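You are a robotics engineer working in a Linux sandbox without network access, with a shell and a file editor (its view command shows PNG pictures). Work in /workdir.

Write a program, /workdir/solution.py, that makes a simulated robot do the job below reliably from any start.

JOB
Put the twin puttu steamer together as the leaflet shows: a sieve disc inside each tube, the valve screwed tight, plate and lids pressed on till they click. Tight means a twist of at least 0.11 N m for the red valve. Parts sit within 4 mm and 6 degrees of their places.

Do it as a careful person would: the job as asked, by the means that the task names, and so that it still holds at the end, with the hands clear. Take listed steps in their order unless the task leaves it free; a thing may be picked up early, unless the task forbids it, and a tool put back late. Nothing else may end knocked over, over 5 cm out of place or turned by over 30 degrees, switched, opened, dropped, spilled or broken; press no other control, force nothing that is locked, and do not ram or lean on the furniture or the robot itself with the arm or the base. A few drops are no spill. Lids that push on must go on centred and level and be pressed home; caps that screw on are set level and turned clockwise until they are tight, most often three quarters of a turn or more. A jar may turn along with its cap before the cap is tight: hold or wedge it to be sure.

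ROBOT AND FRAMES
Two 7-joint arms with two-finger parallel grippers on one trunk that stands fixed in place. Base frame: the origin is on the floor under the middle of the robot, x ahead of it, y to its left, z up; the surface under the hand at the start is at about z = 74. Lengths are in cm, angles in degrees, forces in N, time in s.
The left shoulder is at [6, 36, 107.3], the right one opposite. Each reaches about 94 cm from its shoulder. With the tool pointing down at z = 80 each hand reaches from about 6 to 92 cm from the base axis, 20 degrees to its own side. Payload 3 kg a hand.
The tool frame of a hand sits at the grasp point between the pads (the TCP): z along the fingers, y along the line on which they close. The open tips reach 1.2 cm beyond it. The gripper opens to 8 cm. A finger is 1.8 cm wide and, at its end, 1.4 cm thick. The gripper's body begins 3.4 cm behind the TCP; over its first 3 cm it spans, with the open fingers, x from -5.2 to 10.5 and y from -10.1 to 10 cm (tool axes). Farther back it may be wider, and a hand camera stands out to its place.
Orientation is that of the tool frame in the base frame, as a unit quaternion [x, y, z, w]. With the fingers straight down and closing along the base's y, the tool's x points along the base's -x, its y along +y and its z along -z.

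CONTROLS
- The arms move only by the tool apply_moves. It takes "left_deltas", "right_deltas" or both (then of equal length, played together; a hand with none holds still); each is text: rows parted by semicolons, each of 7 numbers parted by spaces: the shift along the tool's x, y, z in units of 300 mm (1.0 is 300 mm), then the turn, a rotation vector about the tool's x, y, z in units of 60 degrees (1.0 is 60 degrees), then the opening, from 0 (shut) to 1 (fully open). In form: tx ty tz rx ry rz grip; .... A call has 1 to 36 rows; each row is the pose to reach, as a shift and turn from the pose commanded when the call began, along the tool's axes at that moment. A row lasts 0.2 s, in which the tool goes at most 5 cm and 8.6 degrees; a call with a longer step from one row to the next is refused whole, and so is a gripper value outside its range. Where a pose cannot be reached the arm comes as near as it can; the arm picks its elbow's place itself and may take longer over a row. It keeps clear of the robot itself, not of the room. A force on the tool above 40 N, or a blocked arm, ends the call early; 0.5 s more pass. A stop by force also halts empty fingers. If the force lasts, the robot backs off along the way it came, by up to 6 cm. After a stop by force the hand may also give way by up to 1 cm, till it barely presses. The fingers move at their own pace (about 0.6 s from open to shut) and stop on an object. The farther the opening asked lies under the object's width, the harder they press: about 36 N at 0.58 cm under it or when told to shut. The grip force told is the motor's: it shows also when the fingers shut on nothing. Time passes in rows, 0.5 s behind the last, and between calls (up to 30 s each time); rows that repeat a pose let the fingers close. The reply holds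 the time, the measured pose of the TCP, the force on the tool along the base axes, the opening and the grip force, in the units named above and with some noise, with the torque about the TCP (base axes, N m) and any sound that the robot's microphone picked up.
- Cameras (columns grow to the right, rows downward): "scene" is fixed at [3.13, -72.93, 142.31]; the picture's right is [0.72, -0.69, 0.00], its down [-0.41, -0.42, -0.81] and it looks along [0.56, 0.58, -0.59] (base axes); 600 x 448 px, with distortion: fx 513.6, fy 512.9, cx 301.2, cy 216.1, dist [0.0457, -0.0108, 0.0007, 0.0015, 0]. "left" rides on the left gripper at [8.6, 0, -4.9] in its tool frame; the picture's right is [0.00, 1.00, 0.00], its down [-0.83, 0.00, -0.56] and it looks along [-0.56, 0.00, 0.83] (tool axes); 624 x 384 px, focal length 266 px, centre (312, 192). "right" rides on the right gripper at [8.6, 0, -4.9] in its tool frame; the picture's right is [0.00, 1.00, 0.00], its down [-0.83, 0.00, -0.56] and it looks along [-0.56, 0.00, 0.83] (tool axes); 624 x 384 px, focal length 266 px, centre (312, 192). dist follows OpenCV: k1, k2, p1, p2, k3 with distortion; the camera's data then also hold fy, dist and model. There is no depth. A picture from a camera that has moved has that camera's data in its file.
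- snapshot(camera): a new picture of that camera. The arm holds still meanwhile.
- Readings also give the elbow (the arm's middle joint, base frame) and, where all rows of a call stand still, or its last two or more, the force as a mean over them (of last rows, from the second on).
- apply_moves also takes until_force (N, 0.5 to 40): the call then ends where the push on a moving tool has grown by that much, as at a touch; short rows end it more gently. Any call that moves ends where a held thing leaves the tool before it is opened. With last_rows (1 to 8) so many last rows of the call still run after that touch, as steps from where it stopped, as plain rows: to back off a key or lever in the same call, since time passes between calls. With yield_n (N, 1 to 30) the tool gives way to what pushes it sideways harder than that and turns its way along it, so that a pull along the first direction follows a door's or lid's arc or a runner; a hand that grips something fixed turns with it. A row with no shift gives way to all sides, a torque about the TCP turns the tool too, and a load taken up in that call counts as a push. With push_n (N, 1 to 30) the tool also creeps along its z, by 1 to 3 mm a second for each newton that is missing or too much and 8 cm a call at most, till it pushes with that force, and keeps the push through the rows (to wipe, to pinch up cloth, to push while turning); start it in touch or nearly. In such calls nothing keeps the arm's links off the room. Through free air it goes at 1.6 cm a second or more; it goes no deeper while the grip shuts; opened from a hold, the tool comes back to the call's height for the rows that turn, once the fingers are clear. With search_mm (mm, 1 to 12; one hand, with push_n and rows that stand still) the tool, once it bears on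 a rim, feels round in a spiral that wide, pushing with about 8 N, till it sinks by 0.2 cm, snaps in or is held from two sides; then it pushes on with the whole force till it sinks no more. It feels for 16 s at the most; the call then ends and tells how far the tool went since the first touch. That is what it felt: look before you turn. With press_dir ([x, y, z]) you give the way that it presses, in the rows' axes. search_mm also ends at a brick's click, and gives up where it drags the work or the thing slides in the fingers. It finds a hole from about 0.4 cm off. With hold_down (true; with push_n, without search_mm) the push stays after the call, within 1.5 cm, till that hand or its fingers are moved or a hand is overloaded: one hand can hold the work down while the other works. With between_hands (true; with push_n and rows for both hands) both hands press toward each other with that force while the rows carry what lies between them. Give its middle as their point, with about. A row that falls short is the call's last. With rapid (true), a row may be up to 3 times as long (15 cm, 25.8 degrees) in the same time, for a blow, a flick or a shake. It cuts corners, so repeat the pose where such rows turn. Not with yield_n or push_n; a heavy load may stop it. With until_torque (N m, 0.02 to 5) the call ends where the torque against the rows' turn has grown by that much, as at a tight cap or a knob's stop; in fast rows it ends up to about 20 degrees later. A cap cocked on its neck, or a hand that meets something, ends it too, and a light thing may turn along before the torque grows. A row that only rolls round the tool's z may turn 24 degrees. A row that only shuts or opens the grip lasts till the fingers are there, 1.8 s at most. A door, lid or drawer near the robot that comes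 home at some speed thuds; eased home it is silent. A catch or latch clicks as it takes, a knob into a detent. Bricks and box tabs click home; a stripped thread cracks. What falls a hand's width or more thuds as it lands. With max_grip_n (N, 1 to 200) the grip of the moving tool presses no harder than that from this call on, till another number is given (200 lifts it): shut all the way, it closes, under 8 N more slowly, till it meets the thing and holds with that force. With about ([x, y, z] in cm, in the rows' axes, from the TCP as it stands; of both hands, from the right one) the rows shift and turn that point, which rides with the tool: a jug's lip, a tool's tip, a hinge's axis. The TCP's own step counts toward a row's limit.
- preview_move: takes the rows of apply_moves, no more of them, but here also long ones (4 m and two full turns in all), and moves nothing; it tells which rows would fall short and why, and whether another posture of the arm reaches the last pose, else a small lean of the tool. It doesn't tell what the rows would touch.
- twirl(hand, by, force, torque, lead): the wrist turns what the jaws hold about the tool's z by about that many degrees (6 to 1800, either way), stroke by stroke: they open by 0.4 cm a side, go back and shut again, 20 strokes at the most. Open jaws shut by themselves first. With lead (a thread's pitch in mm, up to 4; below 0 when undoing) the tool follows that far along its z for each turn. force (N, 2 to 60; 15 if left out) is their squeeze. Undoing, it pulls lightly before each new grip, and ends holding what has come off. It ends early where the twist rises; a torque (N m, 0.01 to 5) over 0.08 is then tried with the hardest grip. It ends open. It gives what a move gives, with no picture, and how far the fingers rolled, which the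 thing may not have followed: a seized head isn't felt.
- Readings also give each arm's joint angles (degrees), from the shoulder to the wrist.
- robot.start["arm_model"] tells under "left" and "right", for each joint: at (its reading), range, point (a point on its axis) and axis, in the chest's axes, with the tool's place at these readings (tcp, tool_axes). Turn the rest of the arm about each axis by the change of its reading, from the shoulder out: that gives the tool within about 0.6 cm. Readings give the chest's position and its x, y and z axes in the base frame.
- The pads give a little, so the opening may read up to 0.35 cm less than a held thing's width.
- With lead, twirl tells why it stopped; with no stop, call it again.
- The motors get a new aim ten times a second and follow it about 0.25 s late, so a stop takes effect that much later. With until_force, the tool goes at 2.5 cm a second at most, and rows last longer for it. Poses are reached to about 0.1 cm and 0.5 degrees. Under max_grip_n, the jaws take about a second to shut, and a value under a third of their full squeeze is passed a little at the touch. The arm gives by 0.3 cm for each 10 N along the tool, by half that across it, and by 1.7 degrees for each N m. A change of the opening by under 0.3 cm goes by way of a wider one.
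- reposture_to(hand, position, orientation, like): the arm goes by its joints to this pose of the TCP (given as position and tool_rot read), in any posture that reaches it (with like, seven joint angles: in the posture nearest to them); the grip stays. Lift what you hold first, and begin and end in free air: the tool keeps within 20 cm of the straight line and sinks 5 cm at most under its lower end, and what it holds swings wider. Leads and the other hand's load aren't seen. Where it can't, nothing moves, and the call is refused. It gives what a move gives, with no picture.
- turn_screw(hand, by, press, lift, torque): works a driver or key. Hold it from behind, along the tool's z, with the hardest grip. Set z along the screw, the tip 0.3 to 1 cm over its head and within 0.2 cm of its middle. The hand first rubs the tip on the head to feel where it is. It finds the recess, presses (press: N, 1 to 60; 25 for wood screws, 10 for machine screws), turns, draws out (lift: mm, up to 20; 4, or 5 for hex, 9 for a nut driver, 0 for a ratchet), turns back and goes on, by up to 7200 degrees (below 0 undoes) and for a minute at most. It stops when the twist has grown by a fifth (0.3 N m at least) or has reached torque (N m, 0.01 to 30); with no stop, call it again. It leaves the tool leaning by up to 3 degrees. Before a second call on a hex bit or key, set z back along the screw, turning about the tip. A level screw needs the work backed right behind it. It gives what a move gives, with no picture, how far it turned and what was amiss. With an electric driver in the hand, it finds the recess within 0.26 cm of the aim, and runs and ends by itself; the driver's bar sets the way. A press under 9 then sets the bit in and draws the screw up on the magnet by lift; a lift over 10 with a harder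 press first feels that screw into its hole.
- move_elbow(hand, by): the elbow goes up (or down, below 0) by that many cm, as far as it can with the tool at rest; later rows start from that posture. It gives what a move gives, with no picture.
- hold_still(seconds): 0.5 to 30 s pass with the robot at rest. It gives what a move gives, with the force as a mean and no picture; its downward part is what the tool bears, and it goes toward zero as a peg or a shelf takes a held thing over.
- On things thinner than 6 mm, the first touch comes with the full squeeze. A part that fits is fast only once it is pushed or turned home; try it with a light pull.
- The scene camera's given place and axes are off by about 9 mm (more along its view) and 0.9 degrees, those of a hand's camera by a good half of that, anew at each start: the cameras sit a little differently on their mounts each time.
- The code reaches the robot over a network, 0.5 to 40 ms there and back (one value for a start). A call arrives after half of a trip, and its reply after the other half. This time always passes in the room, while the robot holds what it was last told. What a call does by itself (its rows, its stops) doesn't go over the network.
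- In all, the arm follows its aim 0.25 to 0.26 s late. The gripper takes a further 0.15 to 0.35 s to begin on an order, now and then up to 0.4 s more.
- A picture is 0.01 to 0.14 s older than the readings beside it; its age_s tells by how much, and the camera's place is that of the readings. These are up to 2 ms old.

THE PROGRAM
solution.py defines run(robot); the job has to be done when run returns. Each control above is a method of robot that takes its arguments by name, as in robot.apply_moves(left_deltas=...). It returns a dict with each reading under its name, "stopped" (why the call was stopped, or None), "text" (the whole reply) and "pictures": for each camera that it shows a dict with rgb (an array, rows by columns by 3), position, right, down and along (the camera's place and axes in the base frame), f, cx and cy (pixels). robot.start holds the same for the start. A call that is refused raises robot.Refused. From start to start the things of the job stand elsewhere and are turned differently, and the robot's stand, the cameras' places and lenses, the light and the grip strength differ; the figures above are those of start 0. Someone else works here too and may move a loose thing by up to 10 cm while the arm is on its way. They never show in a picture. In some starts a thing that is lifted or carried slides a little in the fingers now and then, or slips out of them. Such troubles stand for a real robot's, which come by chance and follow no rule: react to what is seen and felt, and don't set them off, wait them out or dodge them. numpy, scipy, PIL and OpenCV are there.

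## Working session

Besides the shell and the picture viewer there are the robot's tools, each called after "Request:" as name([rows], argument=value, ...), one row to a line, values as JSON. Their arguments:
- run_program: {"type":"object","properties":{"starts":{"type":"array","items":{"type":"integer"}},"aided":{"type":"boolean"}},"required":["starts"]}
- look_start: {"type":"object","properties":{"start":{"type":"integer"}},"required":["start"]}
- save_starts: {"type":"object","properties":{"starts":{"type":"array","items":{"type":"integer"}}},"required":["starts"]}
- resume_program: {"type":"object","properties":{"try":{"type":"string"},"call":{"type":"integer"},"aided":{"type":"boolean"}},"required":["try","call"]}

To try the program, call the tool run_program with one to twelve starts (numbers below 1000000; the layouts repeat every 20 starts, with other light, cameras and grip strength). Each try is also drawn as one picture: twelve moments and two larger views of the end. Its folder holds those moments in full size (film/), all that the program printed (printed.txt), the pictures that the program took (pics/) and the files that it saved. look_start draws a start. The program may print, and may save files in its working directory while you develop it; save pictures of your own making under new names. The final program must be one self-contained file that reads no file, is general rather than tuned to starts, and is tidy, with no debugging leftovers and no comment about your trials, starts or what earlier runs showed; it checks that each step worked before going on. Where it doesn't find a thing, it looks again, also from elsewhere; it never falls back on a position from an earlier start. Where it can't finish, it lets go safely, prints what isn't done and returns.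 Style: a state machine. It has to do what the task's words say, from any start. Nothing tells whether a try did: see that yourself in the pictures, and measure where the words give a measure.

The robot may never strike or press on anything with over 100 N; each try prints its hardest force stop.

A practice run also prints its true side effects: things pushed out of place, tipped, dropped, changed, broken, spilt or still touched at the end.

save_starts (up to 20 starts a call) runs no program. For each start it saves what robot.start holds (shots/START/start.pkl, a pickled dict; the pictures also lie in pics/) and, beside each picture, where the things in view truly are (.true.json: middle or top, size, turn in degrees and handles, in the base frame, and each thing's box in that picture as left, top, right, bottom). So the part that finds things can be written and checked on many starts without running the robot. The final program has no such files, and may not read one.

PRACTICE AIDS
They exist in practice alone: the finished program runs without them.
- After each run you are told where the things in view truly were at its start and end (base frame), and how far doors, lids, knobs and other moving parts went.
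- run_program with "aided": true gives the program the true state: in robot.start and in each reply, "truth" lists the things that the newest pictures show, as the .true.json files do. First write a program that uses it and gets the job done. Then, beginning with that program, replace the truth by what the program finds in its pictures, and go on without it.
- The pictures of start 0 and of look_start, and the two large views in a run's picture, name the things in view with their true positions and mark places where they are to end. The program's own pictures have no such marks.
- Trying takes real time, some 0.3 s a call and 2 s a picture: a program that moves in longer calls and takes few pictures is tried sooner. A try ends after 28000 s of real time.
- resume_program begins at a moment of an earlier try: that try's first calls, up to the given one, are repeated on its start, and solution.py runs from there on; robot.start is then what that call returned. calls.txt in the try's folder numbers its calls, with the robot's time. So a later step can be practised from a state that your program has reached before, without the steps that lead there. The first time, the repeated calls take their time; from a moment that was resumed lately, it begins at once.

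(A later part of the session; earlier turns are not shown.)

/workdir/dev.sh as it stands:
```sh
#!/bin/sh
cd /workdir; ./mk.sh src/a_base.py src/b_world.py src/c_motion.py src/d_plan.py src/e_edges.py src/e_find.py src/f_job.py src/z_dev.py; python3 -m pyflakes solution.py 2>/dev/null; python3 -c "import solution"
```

```bash
cd /workdir; cat src/f_job.py; cat dev/ed.py dev/vis.py dev/rep.py
```

```text
# ------------------------------------------------------------------ the job

SURVEYS = (((55, 40, 0), (77, 38, 0), (65, 18, 0)),          # x, y to the hand's side, yaw away from that side
           ((42, 14, 30), (72, 8, -25), (56, 54, -30), (80, 28, 35)))
CALIBRATION = ((-70, 0, 25), (0, 28, 22), (80, 0, 25), (20, 0, 36))      # yaw as above, lean, distance
PROBES = [(0, 0, 0)] + [carry(pose(yaw=yaw), (radius, 0, 0)) for radius, step in ((0.12, 60), (0.23, 45))
                        for yaw in range(0, 360, step)]
TIGHT = 0.2
PITCH = 0.1
MOST_STEPS, MOST_MISHAPS = 220, 14


class Job:
    """The state machine: each state does one step, checks it and returns the next state."""

    def __init__(self, robot):
        self.link = Link(robot)
        self.arms = [Arm(self.link, name) for name in ('left', 'right')]
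        self.world = World()
        self.eyes = Eyes(self.link, self.world, self.arms)
        self.views = []
        self.plan = None
        self.calibrated = self.tight = self.done = False

    def run(self):
        state, mishaps = self.survey, 0
        for _ in range(MOST_STEPS):
            try:
                state = state()
            except Mishap as mishap:
                print(f'{state.__name__}: {mishap}')
                mishaps += 1
                state = self.recover if mishaps <= MOST_MISHAPS else None
            if not state:
                break
        self.finish()

    # -------------------------------------------------------------- helpers

    def other(self, arm):
        return self.arms[1 - self.arms.index(arm)]

    def go(self, arm, goal):
        arm.travel(goal, self.world.obstacles([arm.load]))

    def park(self, arm):
        spot = pose((42, 46 * arm.side, TABLE + 32)) @ DOWN
        if max(gap(arm.pose, spot)) > 3:
            self.go(arm, spot)
        if max(abs(arm.joints[2]), abs(arm.joints[4])) > 45:
            self.link.call('reposture_to', hand=arm.name, position=spot[:3, 3].tolist(),
                           orientation=Rotation.from_matrix(spot[:3, :3]).as_quat().tolist(), like=arm.rest)

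    def view_from(self, arm, frame):
        arm.opening = FULL_OPENING
        with suppress(OutOfReach):
            self.go(arm, frame)
        return self.eyes.look(arm)

    def sweep(self, spots):
        """Pictures of the table from high above."""
        return [self.view_from(arm, vantage((x, y * arm.side, TABLE), 47.4, -yaw * arm.side, 20))
                for arm in self.arms for x, y, yaw in spots]

    def circle(self, arm, point, stations):
        """Pictures of a point from several sides."""
        self.park(self.other(arm))
        bearing = arm.bearing(pose(point))
        views = []
        for yaw, lean, distance in stations:
            frames = [vantage(point, distance - 3 * ease / 4, bearing - (yaw * arm.side) * (1 - ease / 8), lean / (1 + ease))
                      for ease in range(5)]
            frame = next((frame for frame in frames if arm.posture(frame).strain < 3.5), None)
            views += [] if frame is None else [self.view_from(arm, frame)]
        return views

    def pick_pose(self):
        return self.plan.part.pose @ pose(yaw=self.plan.pick_spin) @ self.plan.grasp

    def target(self):
        plan = self.plan
        frame = self.world.seat(plan.part.kind, plan.slot) if plan.spot is None else plan.spot
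        return frame @ pose(yaw=plan.place_spin)

    def over_target(self, height):
        """The tool pose that has the held part this far over where it is to go."""
        return raised(self.target(), height) @ inverse(self.plan.arm.hold)

    def make_room(self, planner, wanted=()):
        """Plan to set a part down elsewhere, one in the way or a wanted one, so that the planner finds a way."""
        world = self.world
        blockers = [part for part in world.loose() if part not in wanted]
        if planner(blockers):
            for part in sorted(blockers, key=lambda part: part.kind.height):
                if planner([other for other in blockers if other is not part]):
                    blockers.remove(part)
        else:
            blockers = []
        for part in blockers + list(wanted):
            home = part.pose
            for spot in free_spots(world, part)[:8]:
                part.pose = spot
                helps = planner([other for other in blockers if other is not part])
                part.pose = home
                self.plan = helps and plan_transfer(world, self.arms, part, [(None, spot, 0)])
                if self.plan:
                    return self.approach
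        raise Mishap('found no way to do the next step')

    def later_cost(self, slot):
        """How hard the valve will be to tighten with the plate this way round."""
        for without, extra in ((self.world.loose(PLATE), 0.0), (self.world.loose(), 8.0)):
            plan = plan_tightening(self.world, self.arms, self.world.seat(PLATE, slot), without)
            if plan:
                return plan.cost + extra
        return 40.0

    # -------------------------------------------------------------- looking round

    def survey(self):
        self.views = self.sweep(SURVEYS[0])
        return self.take_stock if self.calibrated else self.calibrate

    def calibrate(self):
        self.eyes.spot_pot(self.views)
        if not self.world.pot:
            self.eyes.spot_pot(self.sweep(SURVEYS[1]))
        if not self.world.pot:
            raise Mishap('the pot is not to be seen')
        rim = carry(self.world.pot.pose, POT.height * UP)
        close_views = [view for arm in self.arms for view in self.circle(arm, rim, CALIBRATION)]
        self.calibrated = self.eyes.calibrate(self.views, close_views)
        if not self.calibrated:
            raise Mishap('the pictures of the pot do not agree')
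        self.park(self.arms[-1])
        return self.take_stock

    def take_stock(self):
        for again in (False, True):
            if again:
                self.views += self.sweep(SURVEYS[1])
            self.eyes.find_steamer(self.views)
            if not self.world.leaflet:
                self.eyes.find_leaflet(self.views)
            if self.eyes.find_loose(self.views) and self.world.leaflet:
                break
        return self.choose

    def choose(self):
        """Plan the next step of the leaflet."""
        world = self.world
        if world.fitted(VALVE) and not self.tight:
            def planner(without):
                return plan_tightening(world, self.arms, world.fitted(PLATE).pose, without)
            self.plan = planner([])
            return self.wedge_pot if self.plan else self.make_room(planner)
        kind = next((kind for kind in ORDER if world.open_slots(kind)), None)
        if not kind:
            return self.inspect
        if not world.loose(kind):
            raise Mishap(f'no {kind.name} is to be seen')
        targets = [(slot, None, self.later_cost(slot) if kind is PLATE else 0) for slot in world.open_slots(kind)]

        def planner(without):
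            plans = [plan_transfer(world, self.arms, part, targets, without) for part in world.loose(kind)]
            return min(filter(None, plans), key=lambda plan: plan.cost, default=None)
        self.plan = planner([])
        return self.approach if self.plan else self.make_room(planner, world.loose(kind))

    # -------------------------------------------------------------- moving a part

    def approach(self):
        arm, part = self.plan.arm, self.plan.part
        print('==', part.kind.name, arm.name, self.plan.slot, 'cost %.1f' % self.plan.cost, np.round(angles(self.pick_pose() @ DOWN)))  # DEV
        self.park(self.other(arm))
        arm.opening = part.kind.opening
        self.go(arm, raised(self.pick_pose(), LOOK_HEIGHT))
        self.eyes.find(self.eyes.look(arm), part)
        arm.glide(raised(self.pick_pose(), 3.5))
        self.eyes.find(self.eyes.look(arm), part)
        return self.grasp

    def grasp(self):
        arm, part, kind = self.plan.arm, self.plan.part, self.plan.part.kind
        arm.glide(raised(self.pick_pose(), 2.8))
        if arm.lower(self.pick_pose(), 5.0, 0.5):
            raise Mishap(f'the fingers met something on their way round the {kind.name}')
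        arm.settle(self.pick_pose())
        arm.grip(0)
        if not kind.width[0] < arm.width < kind.width[1]:
            raise Mishap(f'the fingers shut to {arm.width} cm on the {kind.name}')
        self.eyes.find(self.eyes.look(arm), part, FAINT)
        arm.load, arm.hold = part, inverse(arm.pose) @ part.pose @ pose(yaw=self.plan.pick_spin)
        return self.bring if self.plan.spot is None else self.set_down

    def bring(self):
        arm = self.plan.arm
        self.go(arm, self.over_target(arm.load.kind.entry + 4))
        view = self.eyes.look(arm)
        self.eyes.check_hold(view, arm)
        self.eyes.track(view, arm)
        return self.seat

    def set_down(self):
        arm, part = self.plan.arm, self.plan.part
        self.go(arm, self.over_target(2.0))
        arm.lower(self.over_target(-0.6), 3.0, 0.15)
        part.pose, arm.load = self.target(), None
        arm.grip(part.kind.opening)
        arm.glide(raised(arm.pose, LOOK_HEIGHT))
        self.eyes.find(self.eyes.look(arm), part)
        return self.choose

    def seat(self):
        """Lower the part into its seat; where it stops short, lift it and try a little to the side."""
        arm, kind = self.plan.arm, self.plan.part.kind
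        for probe in PROBES:
            for _ in range(3):
                arm.glide(self.over_target(kind.entry + 0.9))
                view = self.eyes.look(arm)
                if not self.eyes.check_hold(view, arm):
                    break
            self.eyes.track(view, arm)
            if kind is LID:
                self.eyes.refit(view, arm, self.world.fitted(TUBE, self.plan.slot))
            arm.glide(shifted(self.over_target(kind.entry + 0.35), probe))
            self.link.sounds.clear()
            goal = shifted(self.over_target(-0.4), probe)
            if kind is GASKET:
                goal[2, 3] = TABLE + POT.height + TIP + 0.15
            touched = arm.lower(goal, 2.5 if kind is VALVE else 3.5, 0.1)
            print('   seat', kind.name, touched, 'off', np.round(arm.pose[:3, 3] - self.over_target(0)[:3, 3], 2), arm.reading('contact_force'))  # DEV
            if arm.pose[2, 3] - self.over_target(0)[2, 3] < kind.slack:
                return self.press
        raise Mishap(f'the {kind.name} does not go in')

    def press(self):
        arm, kind = self.plan.arm, self.plan.part.kind
        for force in kind.presses:
            if 'snap' not in self.link.sounds:
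                arm.lower(raised(arm.pose, -1.4), force, 0.05)
                print('   press', force, self.link.sounds, np.round(arm.pose[:3, 3] - self.over_target(0)[:3, 3], 2))  # DEV
        return self.release

    def release(self):
        arm, part = self.plan.arm, self.plan.part
        part.pose, part.slot = self.world.seat(part.kind, self.plan.slot), self.plan.slot
        arm.load = None
        arm.grip(part.kind.release)
        arm.glide(raised(arm.pose, 6), 1.5)
        if not self.eyes.is_home([self.eyes.look(arm)], part):
            print('NOT HOME'); raise SystemExit  # DEV
        if part.kind.presses and self.link.sounds[-1:] != ['snap']:
            print('NO SNAP'); raise SystemExit  # DEV
        return self.choose

    # -------------------------------------------------------------- the valve

    def wedge_pot(self):
        holder, pot = self.plan.holder, self.world.pot
        self.park(self.plan.turner)
        holder.opening = 0.0
        self.go(holder, raised(pot.pose @ self.plan.wedge, LOOK_HEIGHT))
        if score([self.eyes.look(holder)], self.world.steamer(), coarse=0.5) < FAINT:
            raise Mishap('the steamer is no longer where it was')
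        holder.glide(raised(pot.pose @ self.plan.wedge, 3))
        if holder.lower(pot.pose @ self.plan.wedge, 4.0, 0.4):
            raise Mishap('the fingers met something on their way down beside the handle')
        holder.settle(pot.pose @ self.plan.wedge)
        return self.tighten

    def screw(self, arm, by, step, torque):
        """Turn the held valve clockwise, following its thread.  Returns whether the twist rose by this torque."""
        here = arm.pose
        turns = [here @ pose((0, 0, angle * PITCH / 360), angle) for angle in np.arange(step, by + 0.1, step)]
        return 'torque' in (arm.play(turns, until_torque=torque) or '')

    def tighten(self):
        arm, holder, valve = self.plan.turner, self.plan.holder, self.world.fitted(VALVE)

        def start():
            return pose(carry(valve.pose, VALVE.holds[0][:3]), arm.bearing(valve.pose) + arm.twist_range[1] - 25) @ DOWN
        arm.opening = VALVE.release
        self.go(arm, raised(start(), 6))
        self.eyes.track(self.eyes.look(arm), arm)
        arm.glide(raised(start(), 2.5))
        if arm.lower(start(), 3.0, 0.3):
            raise Mishap('the fingers met something on their way round the valve')
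        self.eyes.track(self.eyes.look(arm), arm)
        for stroke in range(7):
            arm.settle(start())
            arm.grip(0)
            first = arm.heading(arm.pose)[0]
            if self.screw(arm, 240, 10, 0.1):
                turned = first - arm.heading(arm.pose)[0]
                print('   rose at %.0f' % turned, arm.reading('torque'), arm.width)  # DEV
                self.tight = self.screw(arm, min(70, 280 - turned), 2, TIGHT)
            turned = first - arm.heading(arm.pose)[0]
            print('   stroke', stroke, 'turned %.0f z %.2f w %.2f' % (turned, arm.pose[2, 3], arm.width), self.tight, arm.reading('torque'), holder.reading('contact_force'))  # DEV
            valve.pose = raised(valve.pose, -turned * PITCH / 360)
            arm.grip(VALVE.release)
            if self.tight:
                break
            arm.follow(arm.line(arm.pose, arm.pose @ pose(yaw=-turned), 1.0, 22.0))
        arm.glide(raised(arm.pose, LOOK_HEIGHT))
        view = self.eyes.look(arm)
        self.park(arm)
        holder.glide(raised(holder.pose, LOOK_HEIGHT))
        self.park(holder)
        self.eyes.find_steamer([view])
        if not self.tight:
            raise Mishap('the valve has not come tight')
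        return self.choose

    # -------------------------------------------------------------- the end, and mishaps

    def inspect(self):
        middle = carry(self.world.pot.pose, 16 * UP)
        views = [view for arm in self.arms for view in self.circle(arm, middle, ((0, 0, 30),))]
        self.eyes.find_steamer(views)
        for part in self.world.parts:
            if part.kind not in (GASKET, SIEVE) and not self.eyes.is_home(views, part):
                print('NOT HOME AT END', part.kind.name)  # DEV
        self.done = True
        return None

    def withdraw(self):
        """Put back what is held, open the fingers and take both hands away, the one nearer the pot first."""
        arm = next((arm for arm in self.arms if arm.load), None)
        if arm:
            self.plan = self.plan._replace(spot=arm.load.pose, place_spin=self.plan.pick_spin)
            self.set_down()
        pot = self.world.pot
        for arm in sorted(self.arms, key=lambda arm: apart(arm.pose, pot.pose) if pot else 0):
            if arm.opening == 0 and arm.width > 0.5:
                arm.grip(min(arm.width + 1.2, FULL_OPENING))
            self.park(arm)

    def recover(self):
        self.withdraw()
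        return self.survey

    def finish(self):
        try:
            self.withdraw()
        except Mishap as mishap:
            print(f'finish: {mishap}')
        if not self.done:
            print('not done')


def run(robot):
    Job(robot).run()
def sub(f,*pairs):
    s=open(f).read()
    for a,b in pairs:
        assert a in s,(f,a)
        s=s.replace(a,b)
    open(f,'w').write(s)
def between(f,a,b,new):
    s=open(f).read(); i=s.index(a); j=s.index(b,i) if b else len(s); open(f,'w').write(s[:i]+new+s[j:])
exec(''.join(open('/workdir/src/'+f).read() for f in ['a_base.py','b_world.py','c_motion.py','d_plan.py','e_edges.py','e_find.py']))
exec(open('/workdir/dev/data.py').read())
import time,sys,os
np.set_printoptions(suppress=True,linewidth=200)
KINDS={k.name:k for k in (POT,)+ORDER}; BYT={NAMES[k]:v for k,v in KINDS.items()}
def cameras_of(start):
    d=pickle.load(open(f'/workdir/shots/{start%20}/start.pkl','rb')); out={}
    for a in('left','right'):
        t=pose(d[a+'_position']); t[:3,:3]=Rotation.from_quat(d[a+'_tool_rot']).as_matrix(); out[a]=Camera(d['pictures'][a],t)
    return out
def tpart(t):
    return Part(BYT[t['name']],pose((*t['centre'][:2],t['foot_top_z'][0]),t['yaw']))
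def draw(view,parts,others=(),scale=3,crop=None,label=''):
    im=cv2.resize(view.rgb.astype(np.uint8),None,fx=scale,fy=scale,interpolation=cv2.INTER_CUBIC)
    for p in parts:
        P,N,O,W=matches(view,p,[o for o in list(parts)+list(others) if o is not p],1.5); uv=view.pixels(P)
        for q,w,o in zip(uv,W,O): cv2.circle(im,tuple(np.round(((q+.5)*scale-.5)*16).astype(int)),16,(0,255,0) if w>.4 and abs(o)<1 else (255,0,255),-1,cv2.LINE_AA,4)
    if crop is not None:
        c=np.clip(view.pixels(np.array(crop[0])),np.array(crop[1:])/2,view.size-np.array(crop[1:])/2); x,y=((c-np.array(crop[1:])/2)*scale).astype(int); im=im[y:y+int(crop[2]*scale),x:x+int(crop[1]*scale)].copy()
    cv2.putText(im,label,(3,14),0,.5,(255,255,0),1); return im
def sheet(ims,cols,name='m'):
    H=max(i.shape[0] for i in ims);W=max(i.shape[1] for i in ims); o=np.zeros((H*((len(ims)+cols-1)//cols),W*cols,3),np.uint8)
    for k,i in enumerate(ims): o[H*(k//cols):H*(k//cols)+i.shape[0],W*(k%cols):W*(k%cols)+i.shape[1]]=i
    Image.fromarray(o).save(f'/workdir/view/{name}.png')
exec(open('/workdir/dev/vis.py').read())
def replay(run):
    st=int(run.split('start')[1]); S=shots(run); out=[]; C=cameras_of(st); last={k:v for k,v in S[-1]['e']['mounts'].items()}
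    for k in C: C[k].error=last[k]
    for s in S:
        e=s['e']; v=View(s['pic'],C[s['cam']],s['w']); v.s=s; v.index=s['index']; v.state=s['state']
        v.world=[]
        for n,p,slot in e['world']: q=Part(KINDS[n],p.copy()); q.slot=slot; v.world.append(q)
        n,h=e['arms'][s['cam']]; v.held=n and Part(KINDS[n],v.tool@h); v.hold=h
        v.steamer=[p for p in v.world if p.slot is not None or p.kind is POT]
        v.true=[t for t in s['truth'] or [] if t['name'] in BYT]; out.append(v)
    return out
def truth_of(v,part):
    c=carry(part.pose,(0,0,part.kind.height/2)); T=[t for t in v.true if BYT[t['name']] is part.kind]
    return min(T,key=lambda t:np.linalg.norm(t['centre']-c)) if T else None
if __name__=='__main__':
    ims=[]; R={}
    for a in sys.argv[1:]:
        run,i=a.split(':'); R[run]=R.get(run) or replay(run); v=[v for v in R[run] if v.index==int(i)][0]
        ims.append(draw(v,v.steamer+([v.held] if v.held else [p for p in v.world if p not in v.steamer]),scale=1.5 if len(sys.argv)<6 else 1,label=a+' '+v.state))
    sheet(ims,2 if len(sys.argv)<6 else 3)
```

```bash
cd /workdir; ./dev.sh; wc -l solution.py; cat mk.sh
```

```text
1479 solution.py
#!/bin/bash
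cd /workdir; cat "$@" > solution.py
```

Request:
run_program(starts=[46,47,48,49,50,51,52,54,55,56], aided=true)

```text
start 46: the program ran to its end; ended at 850 s after 398 calls; force stops 0; side effects: none; picture: runs/018_start46/film.png
truly, at the start (base frame, cm): puttu pot middle [69.2, -7.4, 78.7], turned -98.0 degrees; orange gasket middle [77.4, -33.4, 74.8], turned -88.0 degrees; sieve disc middle [65.8, 23.0, 75.8], turned -34.0 degrees; puttu tube middle [53.0, -17.9, 80.7], turned -154.0 degrees; sieve disc middle [74.0, 11.0, 75.8], turned -91.0 degrees; puttu tube middle [77.2, -49.1, 80.7], turned -89.0 degrees; socket plate middle [45.9, 4.9, 75.8], turned -119.0 degrees; red valve middle [64.6, 10.6, 75.3], turned 46.0 degrees; tube lid middle [35.8, -37.7, 75.5], turned 74.0 degrees; tube lid middle [60.8, -28.2, 75.5], turned 78.0 degrees
truly, at the end (base frame, cm): puttu pot middle [68.8, -7.7, 78.7], turned -97.0 degrees; orange gasket middle [68.7, -7.7, 83.0], turned -4.0 degrees; puttu tube middle [68.3, -11.5, 90.9], turned -145.0 degrees; puttu tube middle [69.2, -4.0, 90.9], turned -5.0 degrees; socket plate middle [68.8, -7.7, 84.4], turned -96.0 degrees; red valve middle [63.0, -7.0, 85.5], turned 76.0 degrees; tube lid middle [68.3, -11.5, 98.3], turned 127.0 degrees; tube lid middle [69.2, -4.0, 98.3], turned 87.0 degrees

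start 47: the program ran to its end; ended at 655 s after 321 calls; force stops 1, the hardest at 43 N; side effects: none; picture: runs/018_start47/film.png
truly, at the start (base frame, cm): puttu pot middle [53.6, 2.6, 78.7], turned -17.0 degrees; orange gasket middle [73.6, -21.4, 74.8], turned -87.0 degrees; sieve disc middle [72.4, 1.9, 75.8], turned -138.0 degrees; puttu tube middle [71.7, -35.1, 80.7], turned -72.0 degrees; sieve disc middle [71.1, 30.0, 75.8], turned -27.0 degrees; puttu tube middle [57.8, -31.3, 80.7], turned 107.0 degrees; socket plate middle [85.8, 37.1, 75.8], turned -16.0 degrees; red valve middle [47.5, 18.6, 75.3], turned -105.0 degrees; tube lid middle [47.2, -37.7, 75.5], turned 113.0 degrees; tube lid middle [50.8, -16.6, 75.5], turned 11.0 degrees; leaflet middle [90.0, 0.8, 87.3], turned -87.0 degrees
truly, at the end (base frame, cm): puttu pot middle [53.4, 2.6, 78.7], turned -19.0 degrees; orange gasket middle [53.4, 2.5, 83.0], turned -46.0 degrees; puttu tube middle [56.9, 1.3, 90.9], turned -76.0 degrees; puttu tube middle [49.9, 3.8, 90.9], turned 142.0 degrees; socket plate middle [53.4, 2.6, 84.4], turned -19.0 degrees; red valve middle [51.5, -2.9, 85.5], turned -94.0 degrees; tube lid middle [49.9, 3.8, 98.3], turned 154.0 degrees; tube lid middle [56.9, 1.3, 98.3], turned -8.0 degrees

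start 48: the program ran to its end; ended at 585 s after 286 calls; force stops 1, the hardest at 41 N; side effects: none; picture: runs/018_start48/film.png
truly, at the start (base frame, cm): puttu pot middle [60.8, -6.7, 78.7], turned -16.0 degrees; orange gasket middle [80.0, -28.7, 74.8], turned -89.0 degrees; sieve disc middle [79.7, 25.6, 75.8], turned 63.0 degrees; puttu tube middle [65.2, -27.1, 80.7], turned -132.0 degrees; sieve disc middle [76.9, 15.2, 75.8], turned -64.0 degrees; puttu tube middle [46.4, -27.1, 80.7], turned -12.0 degrees; socket plate middle [62.0, 15.0, 75.8], turned -90.0 degrees; red valve middle [49.8, 27.3, 75.3], turned 146.0 degrees; tube lid middle [62.6, -59.8, 75.5], turned 158.0 degrees; tube lid middle [71.6, -44.0, 75.5], turned -65.0 degrees
truly, at the end (base frame, cm): puttu pot middle [60.9, -7.4, 78.7], turned -19.0 degrees; orange gasket middle [60.9, -7.4, 83.0], turned -48.0 degrees; puttu tube middle [57.2, -6.1, 90.9], turned -166.0 degrees; puttu tube middle [64.5, -8.6, 90.9], turned -1.0 degrees; socket plate middle [60.9, -7.4, 84.4], turned -19.0 degrees; red valve middle [59.0, -12.8, 85.5], turned 95.0 degrees; tube lid middle [64.5, -8.6, 98.3], turned -146.0 degrees; tube lid middle [57.2, -6.1, 98.3], turned -39.0 degrees

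start 49: the program ran to its end; ended at 637 s after 311 calls; force stops 0; side effects: none; picture: runs/018_start49/film.png
truly, at the start (base frame, cm): puttu pot middle [60.6, -3.9, 78.7], turned 178.0 degrees; orange gasket middle [73.0, -34.7, 74.8], turned -83.0 degrees; sieve disc middle [73.5, 38.8, 75.8], turned 158.0 degrees; puttu tube middle [40.2, -4.2, 80.7], turned 129.0 degrees; sieve disc middle [82.0, 17.5, 75.8], turned 6.0 degrees; puttu tube middle [46.5, -21.0, 80.7], turned -134.0 degrees; socket plate middle [50.4, 18.2, 75.8], turned -109.0 degrees; red valve middle [50.7, 35.8, 75.3], turned 98.0 degrees; tube lid middle [51.0, -48.2, 75.5], turned -171.0 degrees; tube lid middle [35.2, -26.2, 75.5], turned 103.0 degrees
truly, at the end (base frame, cm): puttu pot middle [60.6, -3.8, 78.7], turned 178.0 degrees; orange gasket middle [60.5, -3.8, 83.0], turned -53.0 degrees; puttu tube middle [56.8, -3.6, 90.9], turned 167.0 degrees; puttu tube middle [64.4, -4.0, 90.9], turned -118.0 degrees; socket plate middle [60.6, -3.8, 84.4], turned -2.0 degrees; red valve middle [60.4, -9.6, 85.5], turned 54.0 degrees; tube lid middle [64.4, -4.0, 98.3], turned -129.0 degrees; tube lid middle [56.8, -3.6, 98.3], turned 132.0 degrees

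start 50: the program ran to its end; ended at 714 s after 291 calls; force stops 0; side effects: none; picture: runs/018_start50/film.png
truly, at the start (base frame, cm): puttu pot middle [59.8, 0.2, 78.7], turned -90.0 degrees; orange gasket middle [74.5, -25.2, 74.8], turned -91.0 degrees; sieve disc middle [74.5, 8.7, 75.8], turned -107.0 degrees; puttu tube middle [55.9, -18.7, 80.7], turned 114.0 degrees; sieve disc middle [84.2, 23.1, 75.8], turned -20.0 degrees; puttu tube middle [34.7, -12.7, 80.7], turned -173.0 degrees; socket plate middle [53.3, 27.5, 75.8], turned -5.0 degrees; tube lid middle [37.4, -28.7, 75.5], turned -23.0 degrees; tube lid middle [49.4, -32.9, 75.5], turned 168.0 degrees
truly, at the end (base frame, cm): puttu pot middle [59.8, 0.2, 78.7], turned -90.0 degrees; orange gasket middle [59.8, 0.2, 83.0], turned -77.0 degrees; sieve disc middle [74.5, 8.7, 75.8], turned -107.0 degrees; puttu tube middle [55.9, -18.7, 80.7], turned 114.0 degrees; sieve disc middle [84.2, 23.1, 75.8], turned -20.0 degrees; puttu tube middle [34.7, -12.7, 80.7], turned -173.0 degrees; socket plate middle [59.8, 0.2, 84.4], turned -90.0 degrees; red valve middle [35.3, 37.3, 75.3], turned 86.0 degrees; tube lid middle [37.4, -28.7, 75.5], turned -23.0 degrees; tube lid middle [49.4, -32.9, 75.5], turned 168.0 degrees

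start 51: the program ran to its end; ended at 690 s after 350 calls; force stops 0; side effects: none; picture: runs/018_start51/film.png
truly, at the start (base frame, cm): puttu pot middle [55.7, 7.7, 78.7], turned -175.0 degrees; orange gasket middle [75.1, -23.9, 74.7], turned 6.0 degrees; sieve disc middle [82.9, 21.6, 75.8], turned -94.0 degrees; puttu tube middle [63.9, -7.9, 80.7], turned -94.0 degrees; sieve disc middle [81.2, 3.3, 75.8], turned -9.0 degrees; puttu tube middle [53.3, -21.4, 80.7], turned -30.0 degrees; socket plate middle [67.8, 45.2, 75.8], turned 44.0 degrees; red valve middle [72.2, 23.5, 75.3], turned -60.0 degrees; tube lid middle [60.1, -43.2, 75.5], turned -78.0 degrees; tube lid middle [77.6, -42.3, 75.5], turned -22.0 degrees
truly, at the end (base frame, cm): puttu pot middle [55.5, 7.7, 78.7], turned -176.0 degrees; orange gasket middle [55.6, 7.6, 83.0], turned 57.0 degrees; puttu tube middle [59.3, 7.9, 90.9], turned -67.0 degrees; puttu tube middle [51.9, 7.3, 90.9], turned 5.0 degrees; socket plate middle [55.5, 7.7, 84.4], turned 5.0 degrees; red valve middle [56.0, 1.9, 85.5], turned -102.0 degrees; tube lid middle [51.9, 7.3, 98.3], turned -43.0 degrees; tube lid middle [59.3, 7.9, 98.3], turned 24.0 degrees

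start 52: the program ran to its end; ended at 570 s after 283 calls; force stops 0; side effects: none; picture: runs/018_start52/film.png
truly, at the start (base frame, cm): puttu pot middle [69.6, -3.6, 78.7], turned 92.0 degrees; orange gasket middle [79.1, -35.5, 74.8], turned -84.0 degrees; sieve disc middle [44.3, 8.9, 75.8], turned -116.0 degrees; puttu tube middle [53.2, -8.1, 80.7], turned -106.0 degrees; sieve disc middle [81.0, 22.9, 75.8], turned -125.0 degrees; puttu tube middle [42.5, -23.6, 80.7], turned -4.0 degrees; socket plate middle [64.5, 19.4, 75.8], turned -87.0 degrees; red valve middle [63.7, 32.3, 75.3], turned 134.0 degrees; tube lid middle [47.7, -37.7, 75.5], turned -106.0 degrees; tube lid middle [63.6, -30.7, 75.5], turned -165.0 degrees
truly, at the end (base frame, cm): puttu pot middle [69.3, -3.9, 78.7], turned 91.0 degrees; orange gasket middle [69.4, -3.9, 83.0], turned -65.0 degrees; puttu tube middle [69.3, -7.7, 90.9], turned -106.0 degrees; puttu tube middle [69.3, -0.1, 90.9], turned -33.0 degrees; socket plate middle [69.3, -3.9, 84.4], turned -89.0 degrees; red valve middle [63.5, -3.9, 85.5], turned 122.0 degrees; tube lid middle [69.3, -7.7, 98.3], turned -76.0 degrees; tube lid middle [69.3, -0.1, 98.3], turned -120.0 degrees

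start 54: the program ran to its end; ended at 584 s after 284 calls; force stops 0; side effects: none; picture: runs/018_start54/film.png
truly, at the start (base frame, cm): puttu pot middle [53.4, 10.4, 78.7], turned 167.0 degrees; orange gasket middle [70.3, -22.7, 74.8], turned -95.0 degrees; sieve disc middle [58.5, 34.4, 75.8], turned -58.0 degrees; puttu tube middle [52.8, -12.3, 80.7], turned -103.0 degrees; sieve disc middle [68.5, -7.5, 75.8], turned -122.0 degrees; puttu tube middle [76.4, -49.6, 80.7], turned -38.0 degrees; socket plate middle [45.1, 34.3, 75.8], turned 93.0 degrees; red valve middle [68.8, 28.6, 75.3], turned 168.0 degrees; tube lid middle [46.6, -48.3, 75.5], turned -155.0 degrees; tube lid middle [62.1, -40.3, 75.5], turned 88.0 degrees; leaflet middle [89.4, -2.7, 87.3], turned -95.0 degrees
truly, at the end (base frame, cm): puttu pot middle [53.1, 10.6, 78.7], turned 164.0 degrees; orange gasket middle [53.0, 10.6, 83.0], turned -69.0 degrees; puttu tube middle [56.8, 9.6, 90.9], turned -89.0 degrees; puttu tube middle [49.3, 11.7, 90.9], turned -38.0 degrees; socket plate middle [53.1, 10.6, 84.4], turned 164.0 degrees; red valve middle [54.7, 16.2, 85.5], turned 139.0 degrees; tube lid middle [56.8, 9.6, 98.3], turned -96.0 degrees; tube lid middle [49.3, 11.7, 98.3], turned 117.0 degrees

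start 55: the program ran to its end; ended at 531 s after 267 calls; force stops 0; side effects: none; picture: runs/018_start55/film.png
truly, at the start (base frame, cm): puttu pot middle [60.0, 0.0, 78.7], turned -90.0 degrees; orange gasket middle [72.4, -31.3, 74.8], turned -81.0 degrees; sieve disc middle [78.0, 33.4, 75.8], turned 37.0 degrees; puttu tube middle [39.5, 4.5, 80.7], turned 164.0 degrees; sieve disc middle [55.1, 39.4, 75.8], turned 140.0 degrees; puttu tube middle [38.7, -11.8, 80.7], turned -123.0 degrees; socket plate middle [49.4, 22.4, 75.8], turned -88.0 degrees; red valve middle [68.5, 19.7, 75.3], turned -87.0 degrees; tube lid middle [55.5, -22.8, 75.5], turned 10.0 degrees; tube lid middle [53.8, -40.7, 75.5], turned -51.0 degrees; leaflet middle [86.4, -7.4, 87.3], turned -81.0 degrees
truly, at the end (base frame, cm): puttu pot middle [60.0, -0.3, 78.7], turned -92.0 degrees; orange gasket middle [60.0, -0.3, 83.0], turned -52.0 degrees; puttu tube middle [60.2, 3.6, 90.9], turned -179.0 degrees; puttu tube middle [60.0, -4.1, 90.9], turned -58.0 degrees; socket plate middle [60.0, -0.3, 84.4], turned -92.0 degrees; red valve middle [54.2, -0.1, 85.5], turned -24.0 degrees; tube lid middle [60.2, 3.6, 98.3], turned 24.0 degrees; tube lid middle [60.0, -4.1, 98.3], turned -23.0 degrees

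start 56: the program ran to its end; ended at 919 s after 404 calls; force stops 0; side effects: none; picture: runs/018_start56/film.png
truly, at the start (base frame, cm): puttu pot middle [64.1, -6.1, 78.7], turned 0.0 degrees; orange gasket middle [73.1, -27.2, 74.8], turned -90.0 degrees; sieve disc middle [71.1, 16.1, 75.8], turned 117.0 degrees; puttu tube middle [37.9, 1.7, 80.7], turned 17.0 degrees; sieve disc middle [36.0, 38.9, 75.8], turned -174.0 degrees; puttu tube middle [54.9, -23.9, 80.7], turned -152.0 degrees; socket plate middle [51.4, 17.9, 75.8], turned 21.0 degrees; red valve middle [71.3, 31.6, 75.3], turned 136.0 degrees; tube lid middle [58.5, -33.4, 75.5], turned 4.0 degrees; tube lid middle [44.6, -31.7, 75.5], turned -180.0 degrees
truly, at the end (base frame, cm): puttu pot middle [64.1, -6.3, 78.7], turned -2.0 degrees; orange gasket middle [64.2, -6.3, 83.0], turned -77.0 degrees; sieve disc middle [60.4, -6.2, 85.9], turned 99.0 degrees; puttu tube middle [37.9, 1.7, 80.7], turned 17.0 degrees; sieve disc middle [36.0, 38.9, 75.8], turned -174.0 degrees; puttu tube middle [54.9, -23.9, 80.7], turned -152.0 degrees; socket plate middle [64.1, -6.3, 84.4], turned -2.0 degrees; red valve middle [63.9, -12.1, 85.5], turned -178.0 degrees; tube lid middle [58.5, -33.4, 75.5], turned 4.0 degrees; tube lid middle [44.6, -31.7, 75.5], turned -180.0 degrees
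```

```bash
cd /workdir; for s in 46 47 48 49 51 52 54 55; do echo "#### $s"; grep -v "False$\|True$\|locate\|hold \|true held\|stroke [0-3]\|== \|home .* True\|heard \(snap\|click\)" runs/018_start$s/out.txt | cut -c1-150; done
```

```text
#### 46
[30 60s]    calibrated [0.64 0.71 0.8  0.76 0.72 0.75 0.77 0.65] [-0.2  -0.16  0.6   0.39  0.26 -0.24] [-0.17  0.04 -0.17  0.06  0.81  0.24]
[43 103s]       SLID score 0.82 [ 0.03 -0.    0.05] [ 0.5  0.2 -0. ]
[47 108s]    seat gasket False off [ 0.08 -0.02  0.95] [0.3, -0.2, -1.4]
[61 132s]       SLID score 0.51 [-0.05  0.01  0.01] [ 0.   0.5 -0. ]
[61 132s]       SLID score 0.51 [-0.06  0.01  0.01] [0.  0.4 0. ]
[65 139s]    seat plate True off [0.07 0.04 0.14] [-0.9, 0.5, 0.0]
[66 144s]    press 22.0 ['snap'] [0.02 0.03 0.03]
[86 179s]    seat valve True off [ 0.09  0.01 -0.1 ] [0.1, -0.6, 0.8]
[93 191s] wedge_pot: the fingers met something on their way down beside the handle
[111 235s] wedge_pot: the fingers met something on their way down beside the handle
[130 284s] wedge_pot: the fingers met something on their way down beside the handle
[148 327s] wedge_pot: the fingers met something on their way down beside the handle
[166 372s] wedge_pot: the fingers met something on their way down beside the handle
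[185 421s] wedge_pot: the fingers met something on their way down beside the handle
[243 544s]    rose at 104 [-0.04, 0.01, -0.03] 2.37
[244 546s]    stroke 4 turned 113 z 86.12 w 2.37 True [-0.02, -0.03, -0.11] [0.5, 0.1, 0.3]
[261 580s] stopped stopped in row 15 (left hand): the held thing left the tool; the commanded pose is now the measured one
[261 580s] bring: the sieve slipped out of the fingers
[291 642s]    seat sieve True off [-0.01 -0.05  0.01] [0.1, -0.9, -0.1]
[310 676s]    seat sieve True off [ 0.04  0.07 -0.02] [-0.1, -0.5, 1.2]
[330 715s]    seat tube True off [-0.01  0.03  0.05] [-0.7, 0.7, 0.2]
[351 755s]    seat tube True off [-0.02  0.04  0.03] [-0.3, -1.0, -0.2]
[369 788s]    seat lid True off [ 0.03 -0.06  0.09] [-0.4, -1.0, 0.4]
[388 823s]    seat lid True off [ 0.03 -0.09  0.05] [-0.3, 1.6, -0.5]
[398 850s] END wall 1113
#### 47
[30 60s]    calibrated [0.73 0.81 0.76 0.76 0.78 0.82 0.78 0.73] [-0.58  0.04 -1.26  0.06  0.12 -0.08] [-0.06  0.22 -0.17 -0.16  0.45 -0.2 ]
[43 105s]       SLID score 0.85 [-0.06  0.01  0.16] [-1.5  0.1  0. ]
[47 110s]    seat gasket True off [0.02 0.02 0.92] [1.0, -0.1, 0.3]
[68 148s]    seat plate True off [ 0.08 -0.1   0.66] [-0.2, 0.0, -1.2]
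[69 154s]    press 22.0 [] [ 0.07 -0.05  0.03]
[70 159s]    press 30.0 ['snap'] [ 0.05  0.01 -0.04]
[89 189s]    seat valve True off [-0.1   0.08  0.03] [-0.7, 0.1, 0.9]
[139 284s]    rose at 115 [0.0, -0.02, 0.0] 2.54
[140 288s]    stroke 4 turned 127 z 86.08 w 2.54 True [-0.01, 0.0, 0.03] [0.3, 1.1, -1.6]
[157 321s] stopped stopped in row 13 (left hand): the held thing left the tool; the commanded pose is now the measured one
[157 321s] bring: the sieve slipped out of the fingers
[187 384s]    seat sieve True off [-0.    0.02  0.22] [-0.5, 0.9, 0.7]
[201 406s] stopped stopped in row 13 (left hand): the held thing left the tool; the commanded pose is now the measured one
[201 406s] bring: the sieve slipped out of the fingers
[231 475s]    seat sieve True off [-0.01 -0.04  0.09] [0.0, 0.1, -1.1]
[253 523s]    seat tube True off [-0.05  0.07  0.09] [0.4, 0.1, 0.4]
[273 562s]    seat tube True off [0.04 0.02 0.12] [-0.1, 0.6, 0.5]
[292 596s]    seat lid True off [ 0.09 -0.05  0.18] [-0.1, -0.5, 0.0]
[311 628s]    seat lid True off [-0.11 -0.04  0.13] [-1.2, 1.0, -0.1]
[321 655s] END wall 935
#### 48
[30 60s]    calibrated [0.71 0.79 0.75 0.75 0.7  0.76 0.65 0.64] [ 0.35 -0.   -0.33 -0.27 -0.01  0.35] [-0.43  0.16  0.36 -0.18  0.06  0.16]
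[43 105s]       SLID score 0.79 [ 0.13 -0.12  0.5 ] [4.1 0.6 0. ]
[43 105s]       SLID score 0.79 [ 0.14 -0.13  0.49] [ 4.1  0.7 -0. ]
[47 110s]    seat gasket False off [ 0.   -0.01  0.96] [0.4, 0.0, -0.1]
[66 145s]    seat plate True off [-0.    0.05  0.61] [0.2, 1.0, -1.4]
[67 151s]    press 22.0 [] [ 0.06 -0.04  0.06]
[68 157s]    press 30.0 ['snap'] [ 0.11 -0.09 -0.05]
[75 167s] approach: the valve is no longer where it was
[106 228s]    seat valve True off [-0.01 -0.04  0.02] [-0.1, -1.0, 0.5]
[154 318s]    rose at 111 [0.03, -0.06, -0.03] 2.37
[155 324s]    stroke 4 turned 135 z 86.12 w 2.36 True [-0.01, 0.03, -0.1] [-0.2, 1.2, 0.0]
[177 370s]    seat sieve True off [-0.07 -0.01  0.04] [-0.8, 0.5, 1.1]
[196 404s]    seat sieve True off [0.01 0.07 0.06] [0.4, 0.1, 0.0]
[217 448s]    seat tube True off [ 0.01 -0.09  0.02] [-0.6, 0.5, -0.1]
[237 486s]    seat tube True off [-0.03  0.   -0.04] [1.6, 0.2, -0.9]
[256 521s]    seat lid True off [-0.01 -0.    0.03] [0.4, -0.7, -0.1]
[276 558s]    seat lid True off [-0.02 -0.04  0.05] [0.2, -0.2, 0.6]
[286 585s] END wall 839
#### 49
[30 60s]    calibrated [0.71 0.76 0.8  0.75 0.75 0.8  0.75 0.71] [ 0.32  0.46 -0.92  0.27 -0.17  0.11] [-0.36  0.1   0.67  0.24  0.71  0.03]
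[42 101s]       SLID score 0.79 [ 0.06 -0.04  0.04] [0.4 0.3 0. ]
[46 106s]    seat gasket False off [-0.04 -0.03  1.01] [0.0, 0.7, -0.5]
[62 137s]       SLID score 0.63 [ 0.04 -0.08  0.  ] [0.1 0.3 0. ]
[62 137s]       SLID score 0.63 [ 0.04 -0.08 -0.  ] [0.1 0.3 0. ]
[66 144s]    seat plate True off [ 0.01 -0.03  0.18] [0.7, 0.1, 0.2]
[67 150s]    press 22.0 ['snap'] [0.15 0.07 0.04]
[87 183s]    seat valve True off [-0.   -0.    0.05] [-0.5, -0.6, -0.3]
[150 312s]    rose at 108 [-0.01, -0.02, -0.12] 2.52
[151 317s]    stroke 4 turned 133 z 86.09 w 2.39 True [0.01, -0.03, -0.15] [-0.9, 0.4, 1.1]
[173 364s]    seat sieve True off [-0.01  0.03  0.  ] [-0.7, -0.3, 0.4]
[192 399s]    seat sieve True off [ 0.04  0.03 -0.03] [-0.6, -0.5, -0.1]
[212 437s]    seat tube True off [ 0.04 -0.01  2.28] [-0.8, 0.6, 0.1]
[216 444s]    seat tube True off [ 0.16 -0.03  2.33] [0.3, 0.3, 0.7]
[220 452s]    seat tube True off [0.17 0.06 2.29] [-0.6, -0.3, 0.3]
[224 460s]    seat tube True off [0.01 0.11 2.25] [0.0, -0.1, 0.3]
[228 469s]    seat tube True off [-0.17 -0.11  1.8 ] [-2.3, -0.1, 0.6]
[232 478s]    seat tube True off [-0.19 -0.12  1.62] [-1.0, -0.8, -2.2]
[234 480s]       SLID score 0.68 [-0.28 -0.06  0.23] [ 0.1 -1.4 -0. ]
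[239 492s]    seat tube True off [ 0.03 -0.1   0.04] [-1.8, 0.9, -1.1]
[255 520s]       SLID score 0.70 [-0.16 -0.19  0.09] [ 1.  -1.1 -0. ]
[260 534s]    seat tube True off [0.03 0.01 0.12] [0.7, 0.4, 0.7]
[281 574s]    seat lid True off [-0.   -0.01  0.05] [-0.4, 0.3, -0.8]
[297 603s]       SLID score 0.58 [ 0.21 -0.02 -0.11] [0.1 2.  0. ]
[297 603s]       SLID score 0.59 [ 0.11 -0.05 -0.07] [ 0.4  0.6 -0.1]
[297 603s]       SLID score 0.60 [-0.16 -0.12  0.02] [ 1.6 -3.5 -0.6]
[297 603s]       SLID score 0.60 [-0.14 -0.11  0.01] [ 1.2 -3.2 -0.5]
[301 612s]    seat lid True off [ 0.04 -0.09  0.15] [-0.1, -0.4, 1.0]
[302 615s]    press 6.0 ['snap'] [ 0.01 -0.08  0.02]
[311 636s] END wall 943
#### 51
[30 59s]    calibrated [0.75 0.8  0.78 0.76 0.79 0.82 0.74 0.72] [ 0.24 -0.14  0.89  0.11  0.05 -0.03] [ 0.11  0.08 -1.16  0.22  0.02 -0.41]
[45 105s]       SLID score 0.82 [0.01 0.06 0.04] [-0.5 -0.2 -0. ]
[49 110s]    seat gasket False off [-0.02 -0.02  0.94] [0.3, -0.7, 0.2]
[67 142s]       SLID score 0.72 [0.05 0.05 0.07] [ 0.   0.7 -0. ]
[71 148s]    seat plate True off [ 0.01 -0.06  0.13] [0.5, -0.2, -1.2]
[72 153s]    press 22.0 ['snap'] [ 0.04 -0.08 -0.  ]
[91 183s]    seat valve True off [-0.07 -0.08  0.05] [-1.2, 0.0, -0.1]
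[141 276s]    rose at 108 [-0.01, 0.0, 0.09] 2.37
[142 280s]    stroke 4 turned 122 z 86.14 w 2.37 True [0.05, -0.02, 0.06] [-0.7, 0.9, 1.3]
[164 327s]    seat sieve True off [-0.03  0.01  0.03] [0.0, -0.2, 0.4]
[183 360s]    seat sieve True off [ 0.01 -0.12  0.03] [0.2, 0.6, 0.1]
[204 403s]    seat tube True off [0.02 0.03 0.07] [0.8, -0.8, 0.5]
[219 429s] stopped stopped in row 8 (left hand): the held thing left the tool; the commanded pose is now the measured one
[219 429s] bring: the tube slipped out of the fingers
[245 478s]       SLID score 0.58 [-0.08  0.17  1.83] [-0.8 -1.1  0.1]
[247 481s]       SLID score 0.71 [0.08 0.03 0.24] [-0.1  1.2  0. ]
[252 493s]    seat tube True off [-0.08 -0.01  0.1 ] [0.3, 0.2, -0.1]
[267 521s] stopped stopped in row 20 (right hand): the held thing left the tool; the commanded pose is now the measured one
[267 521s] bring: the lid slipped out of the fingers
[297 582s]    seat lid True off [-0.05 -0.05  0.03] [1.0, 0.1, 1.0]
[311 608s] heard thud
[311 608s] stopped stopped in row 29 (right hand): the held thing left the tool; the commanded pose is now the measured one
[311 608s] bring: the lid slipped out of the fingers
[337 659s]       SLID score 0.56 [ 0.19 -0.02 -0.16] [-0.3  1.2 -0. ]
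[341 668s]    seat lid True off [0.06 0.07 0.17] [0.5, 0.1, 1.1]
[350 690s] END wall 943
#### 52
[30 59s]    calibrated [0.66 0.73 0.77 0.69 0.68 0.73 0.73 0.62] [-0.77  0.02  0.5  -0.17  0.35 -0.13] [-0.01  0.64 -0.28  0.53 -0.28 -0.3 ]
[43 103s]       SLID score 0.83 [ 0.   -0.05  0.15] [ 1.  -0.4  0. ]
[47 108s]    seat gasket False off [ 0.01 -0.04  1.05] [0.6, -0.3, -0.8]
[63 137s]       SLID score 0.51 [-0.01 -0.01 -0.01] [0.1 0.4 0. ]
[65 139s]       SLID score 0.56 [ 0.04 -0.01  0.06] [0.  0.3 0. ]
[65 139s]       SLID score 0.56 [ 0.05 -0.01  0.07] [0.  0.3 0. ]
[69 145s]    seat plate True off [ 0.03 -0.1   0.13] [1.0, 0.8, 0.5]
[70 151s]    press 22.0 ['snap'] [-0.04 -0.14  0.02]
[89 182s]    seat valve True off [ 0.08  0.02 -0.01] [-0.2, 0.5, -0.8]
[140 277s]    rose at 105 [0.02, -0.02, 0.0] 2.34
[141 280s]    stroke 4 turned 115 z 85.99 w 2.34 True [0.01, 0.02, -0.07] [-0.4, -0.4, -0.3]
[163 326s]    seat sieve True off [0.1  0.02 0.02] [0.0, -0.9, -0.7]
[183 365s]    seat sieve True off [-0.01  0.12  0.75] [0.4, -0.4, 0.6]
[187 373s]    seat sieve True off [ 0.13 -0.03  0.6 ] [-0.1, -0.2, -0.3]
[191 382s]    seat sieve True off [0.02 0.13 0.02] [0.3, -0.3, 0.6]
[212 424s]    seat tube True off [-0.06  0.    0.03] [-0.6, -0.3, 0.2]
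[234 471s]    seat tube True off [0.14 0.   0.04] [-1.3, 0.2, 0.3]
[254 508s]    seat lid True off [-0.03  0.06  0.08] [0.8, -0.2, -0.3]
[273 542s]    seat lid True off [ 0.02 -0.01  0.05] [-0.1, 1.0, -0.4]
[283 570s] END wall 823
#### 54
[30 60s]    calibrated [0.78 0.8  0.78 0.77 0.8  0.78 0.81 0.73] [ 0.29  0.69 -0.29  0.   -0.18 -0.03] [-0.26  0.17  0.31  0.17 -0.75 -0.62]
[41 104s]       SLID score 0.80 [ 0.03 -0.07  0.08] [1.4 0.3 0. ]
[45 108s]    seat gasket False off [-0.1  -0.04  1.08] [-0.8, 0.4, 0.4]
[65 145s]    seat plate True off [0.01 0.02 0.16] [-1.5, -0.6, 0.2]
[66 151s]    press 22.0 ['snap'] [0.02 0.02 0.01]
[85 179s]    seat valve True off [0.01 0.04 0.04] [-1.2, 2.3, -0.3]
[133 273s]    rose at 108 [-0.02, 0.02, -0.07] 2.51
[134 279s]    stroke 4 turned 134 z 86.09 w 2.37 True [-0.01, 0.0, -0.1] [-0.7, -0.2, 0.0]
[156 324s]    seat sieve True off [ 0.01 -0.04  0.09] [0.3, -0.2, -0.1]
[164 341s] approach: the sieve is no longer where it was
[194 402s]    seat sieve True off [ 0.1  -0.04 -0.  ] [-1.4, -0.8, 0.1]
[214 437s]    seat tube True off [0.06 0.05 0.06] [-0.9, -0.5, -1.1]
[235 482s]    seat tube True off [0.01 0.01 0.03] [0.8, -0.1, -0.1]
[254 519s]    seat lid True off [0.07 0.03 0.07] [0.3, -0.3, 0.3]
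[274 556s]    seat lid True off [-0.01 -0.1   0.07] [0.9, 0.1, -1.2]
[284 584s] END wall 823
#### 55
[30 59s]    calibrated [0.67 0.77 0.79 0.75 0.68 0.73 0.7  0.69] [ 0.02 -0.22  0.92  0.22 -0.43  0.38] [ 0.23 -0.44 -0.29  0.15 -0.52  0.04]
[42 101s]       SLID score 0.79 [ 0.01 -0.04  0.11] [ 0.8 -0.   0. ]
[46 106s]    seat gasket False off [ 0.07 -0.1   0.96] [0.3, 0.1, -0.8]
[66 142s]    seat plate True off [-0.05 -0.06  0.42] [-0.6, -0.2, -1.4]
[67 149s]    press 22.0 ['snap'] [-0.01 -0.06  0.  ]
[86 177s]    seat valve True off [ 0.05  0.04 -0.  ] [-0.1, 0.0, -0.4]
[137 274s]    rose at 106 [-0.04, 0.03, -0.14] 2.54
[138 277s]    stroke 4 turned 120 z 86.14 w 2.53 True [0.07, -0.06, -0.03] [-0.1, 0.4, -0.3]
[160 325s]    seat sieve True off [-0.02 -0.05  0.05] [-0.6, 0.4, -0.9]
[179 360s]    seat sieve True off [-0.03  0.   -0.  ] [0.9, 0.0, 1.3]
[199 394s]    seat tube True off [0.04 0.02 0.02] [0.2, -0.1, -0.5]
[220 436s]    seat tube True off [-0.03 -0.05  0.07] [-0.6, -0.1, 0.3]
[238 470s]    seat lid True off [-0.09  0.    0.1 ] [-0.2, -0.5, 0.8]
[257 503s]    seat lid True off [-0.08 -0.06  0.13] [0.7, 0.7, -1.1]
[267 531s] END wall 769
```

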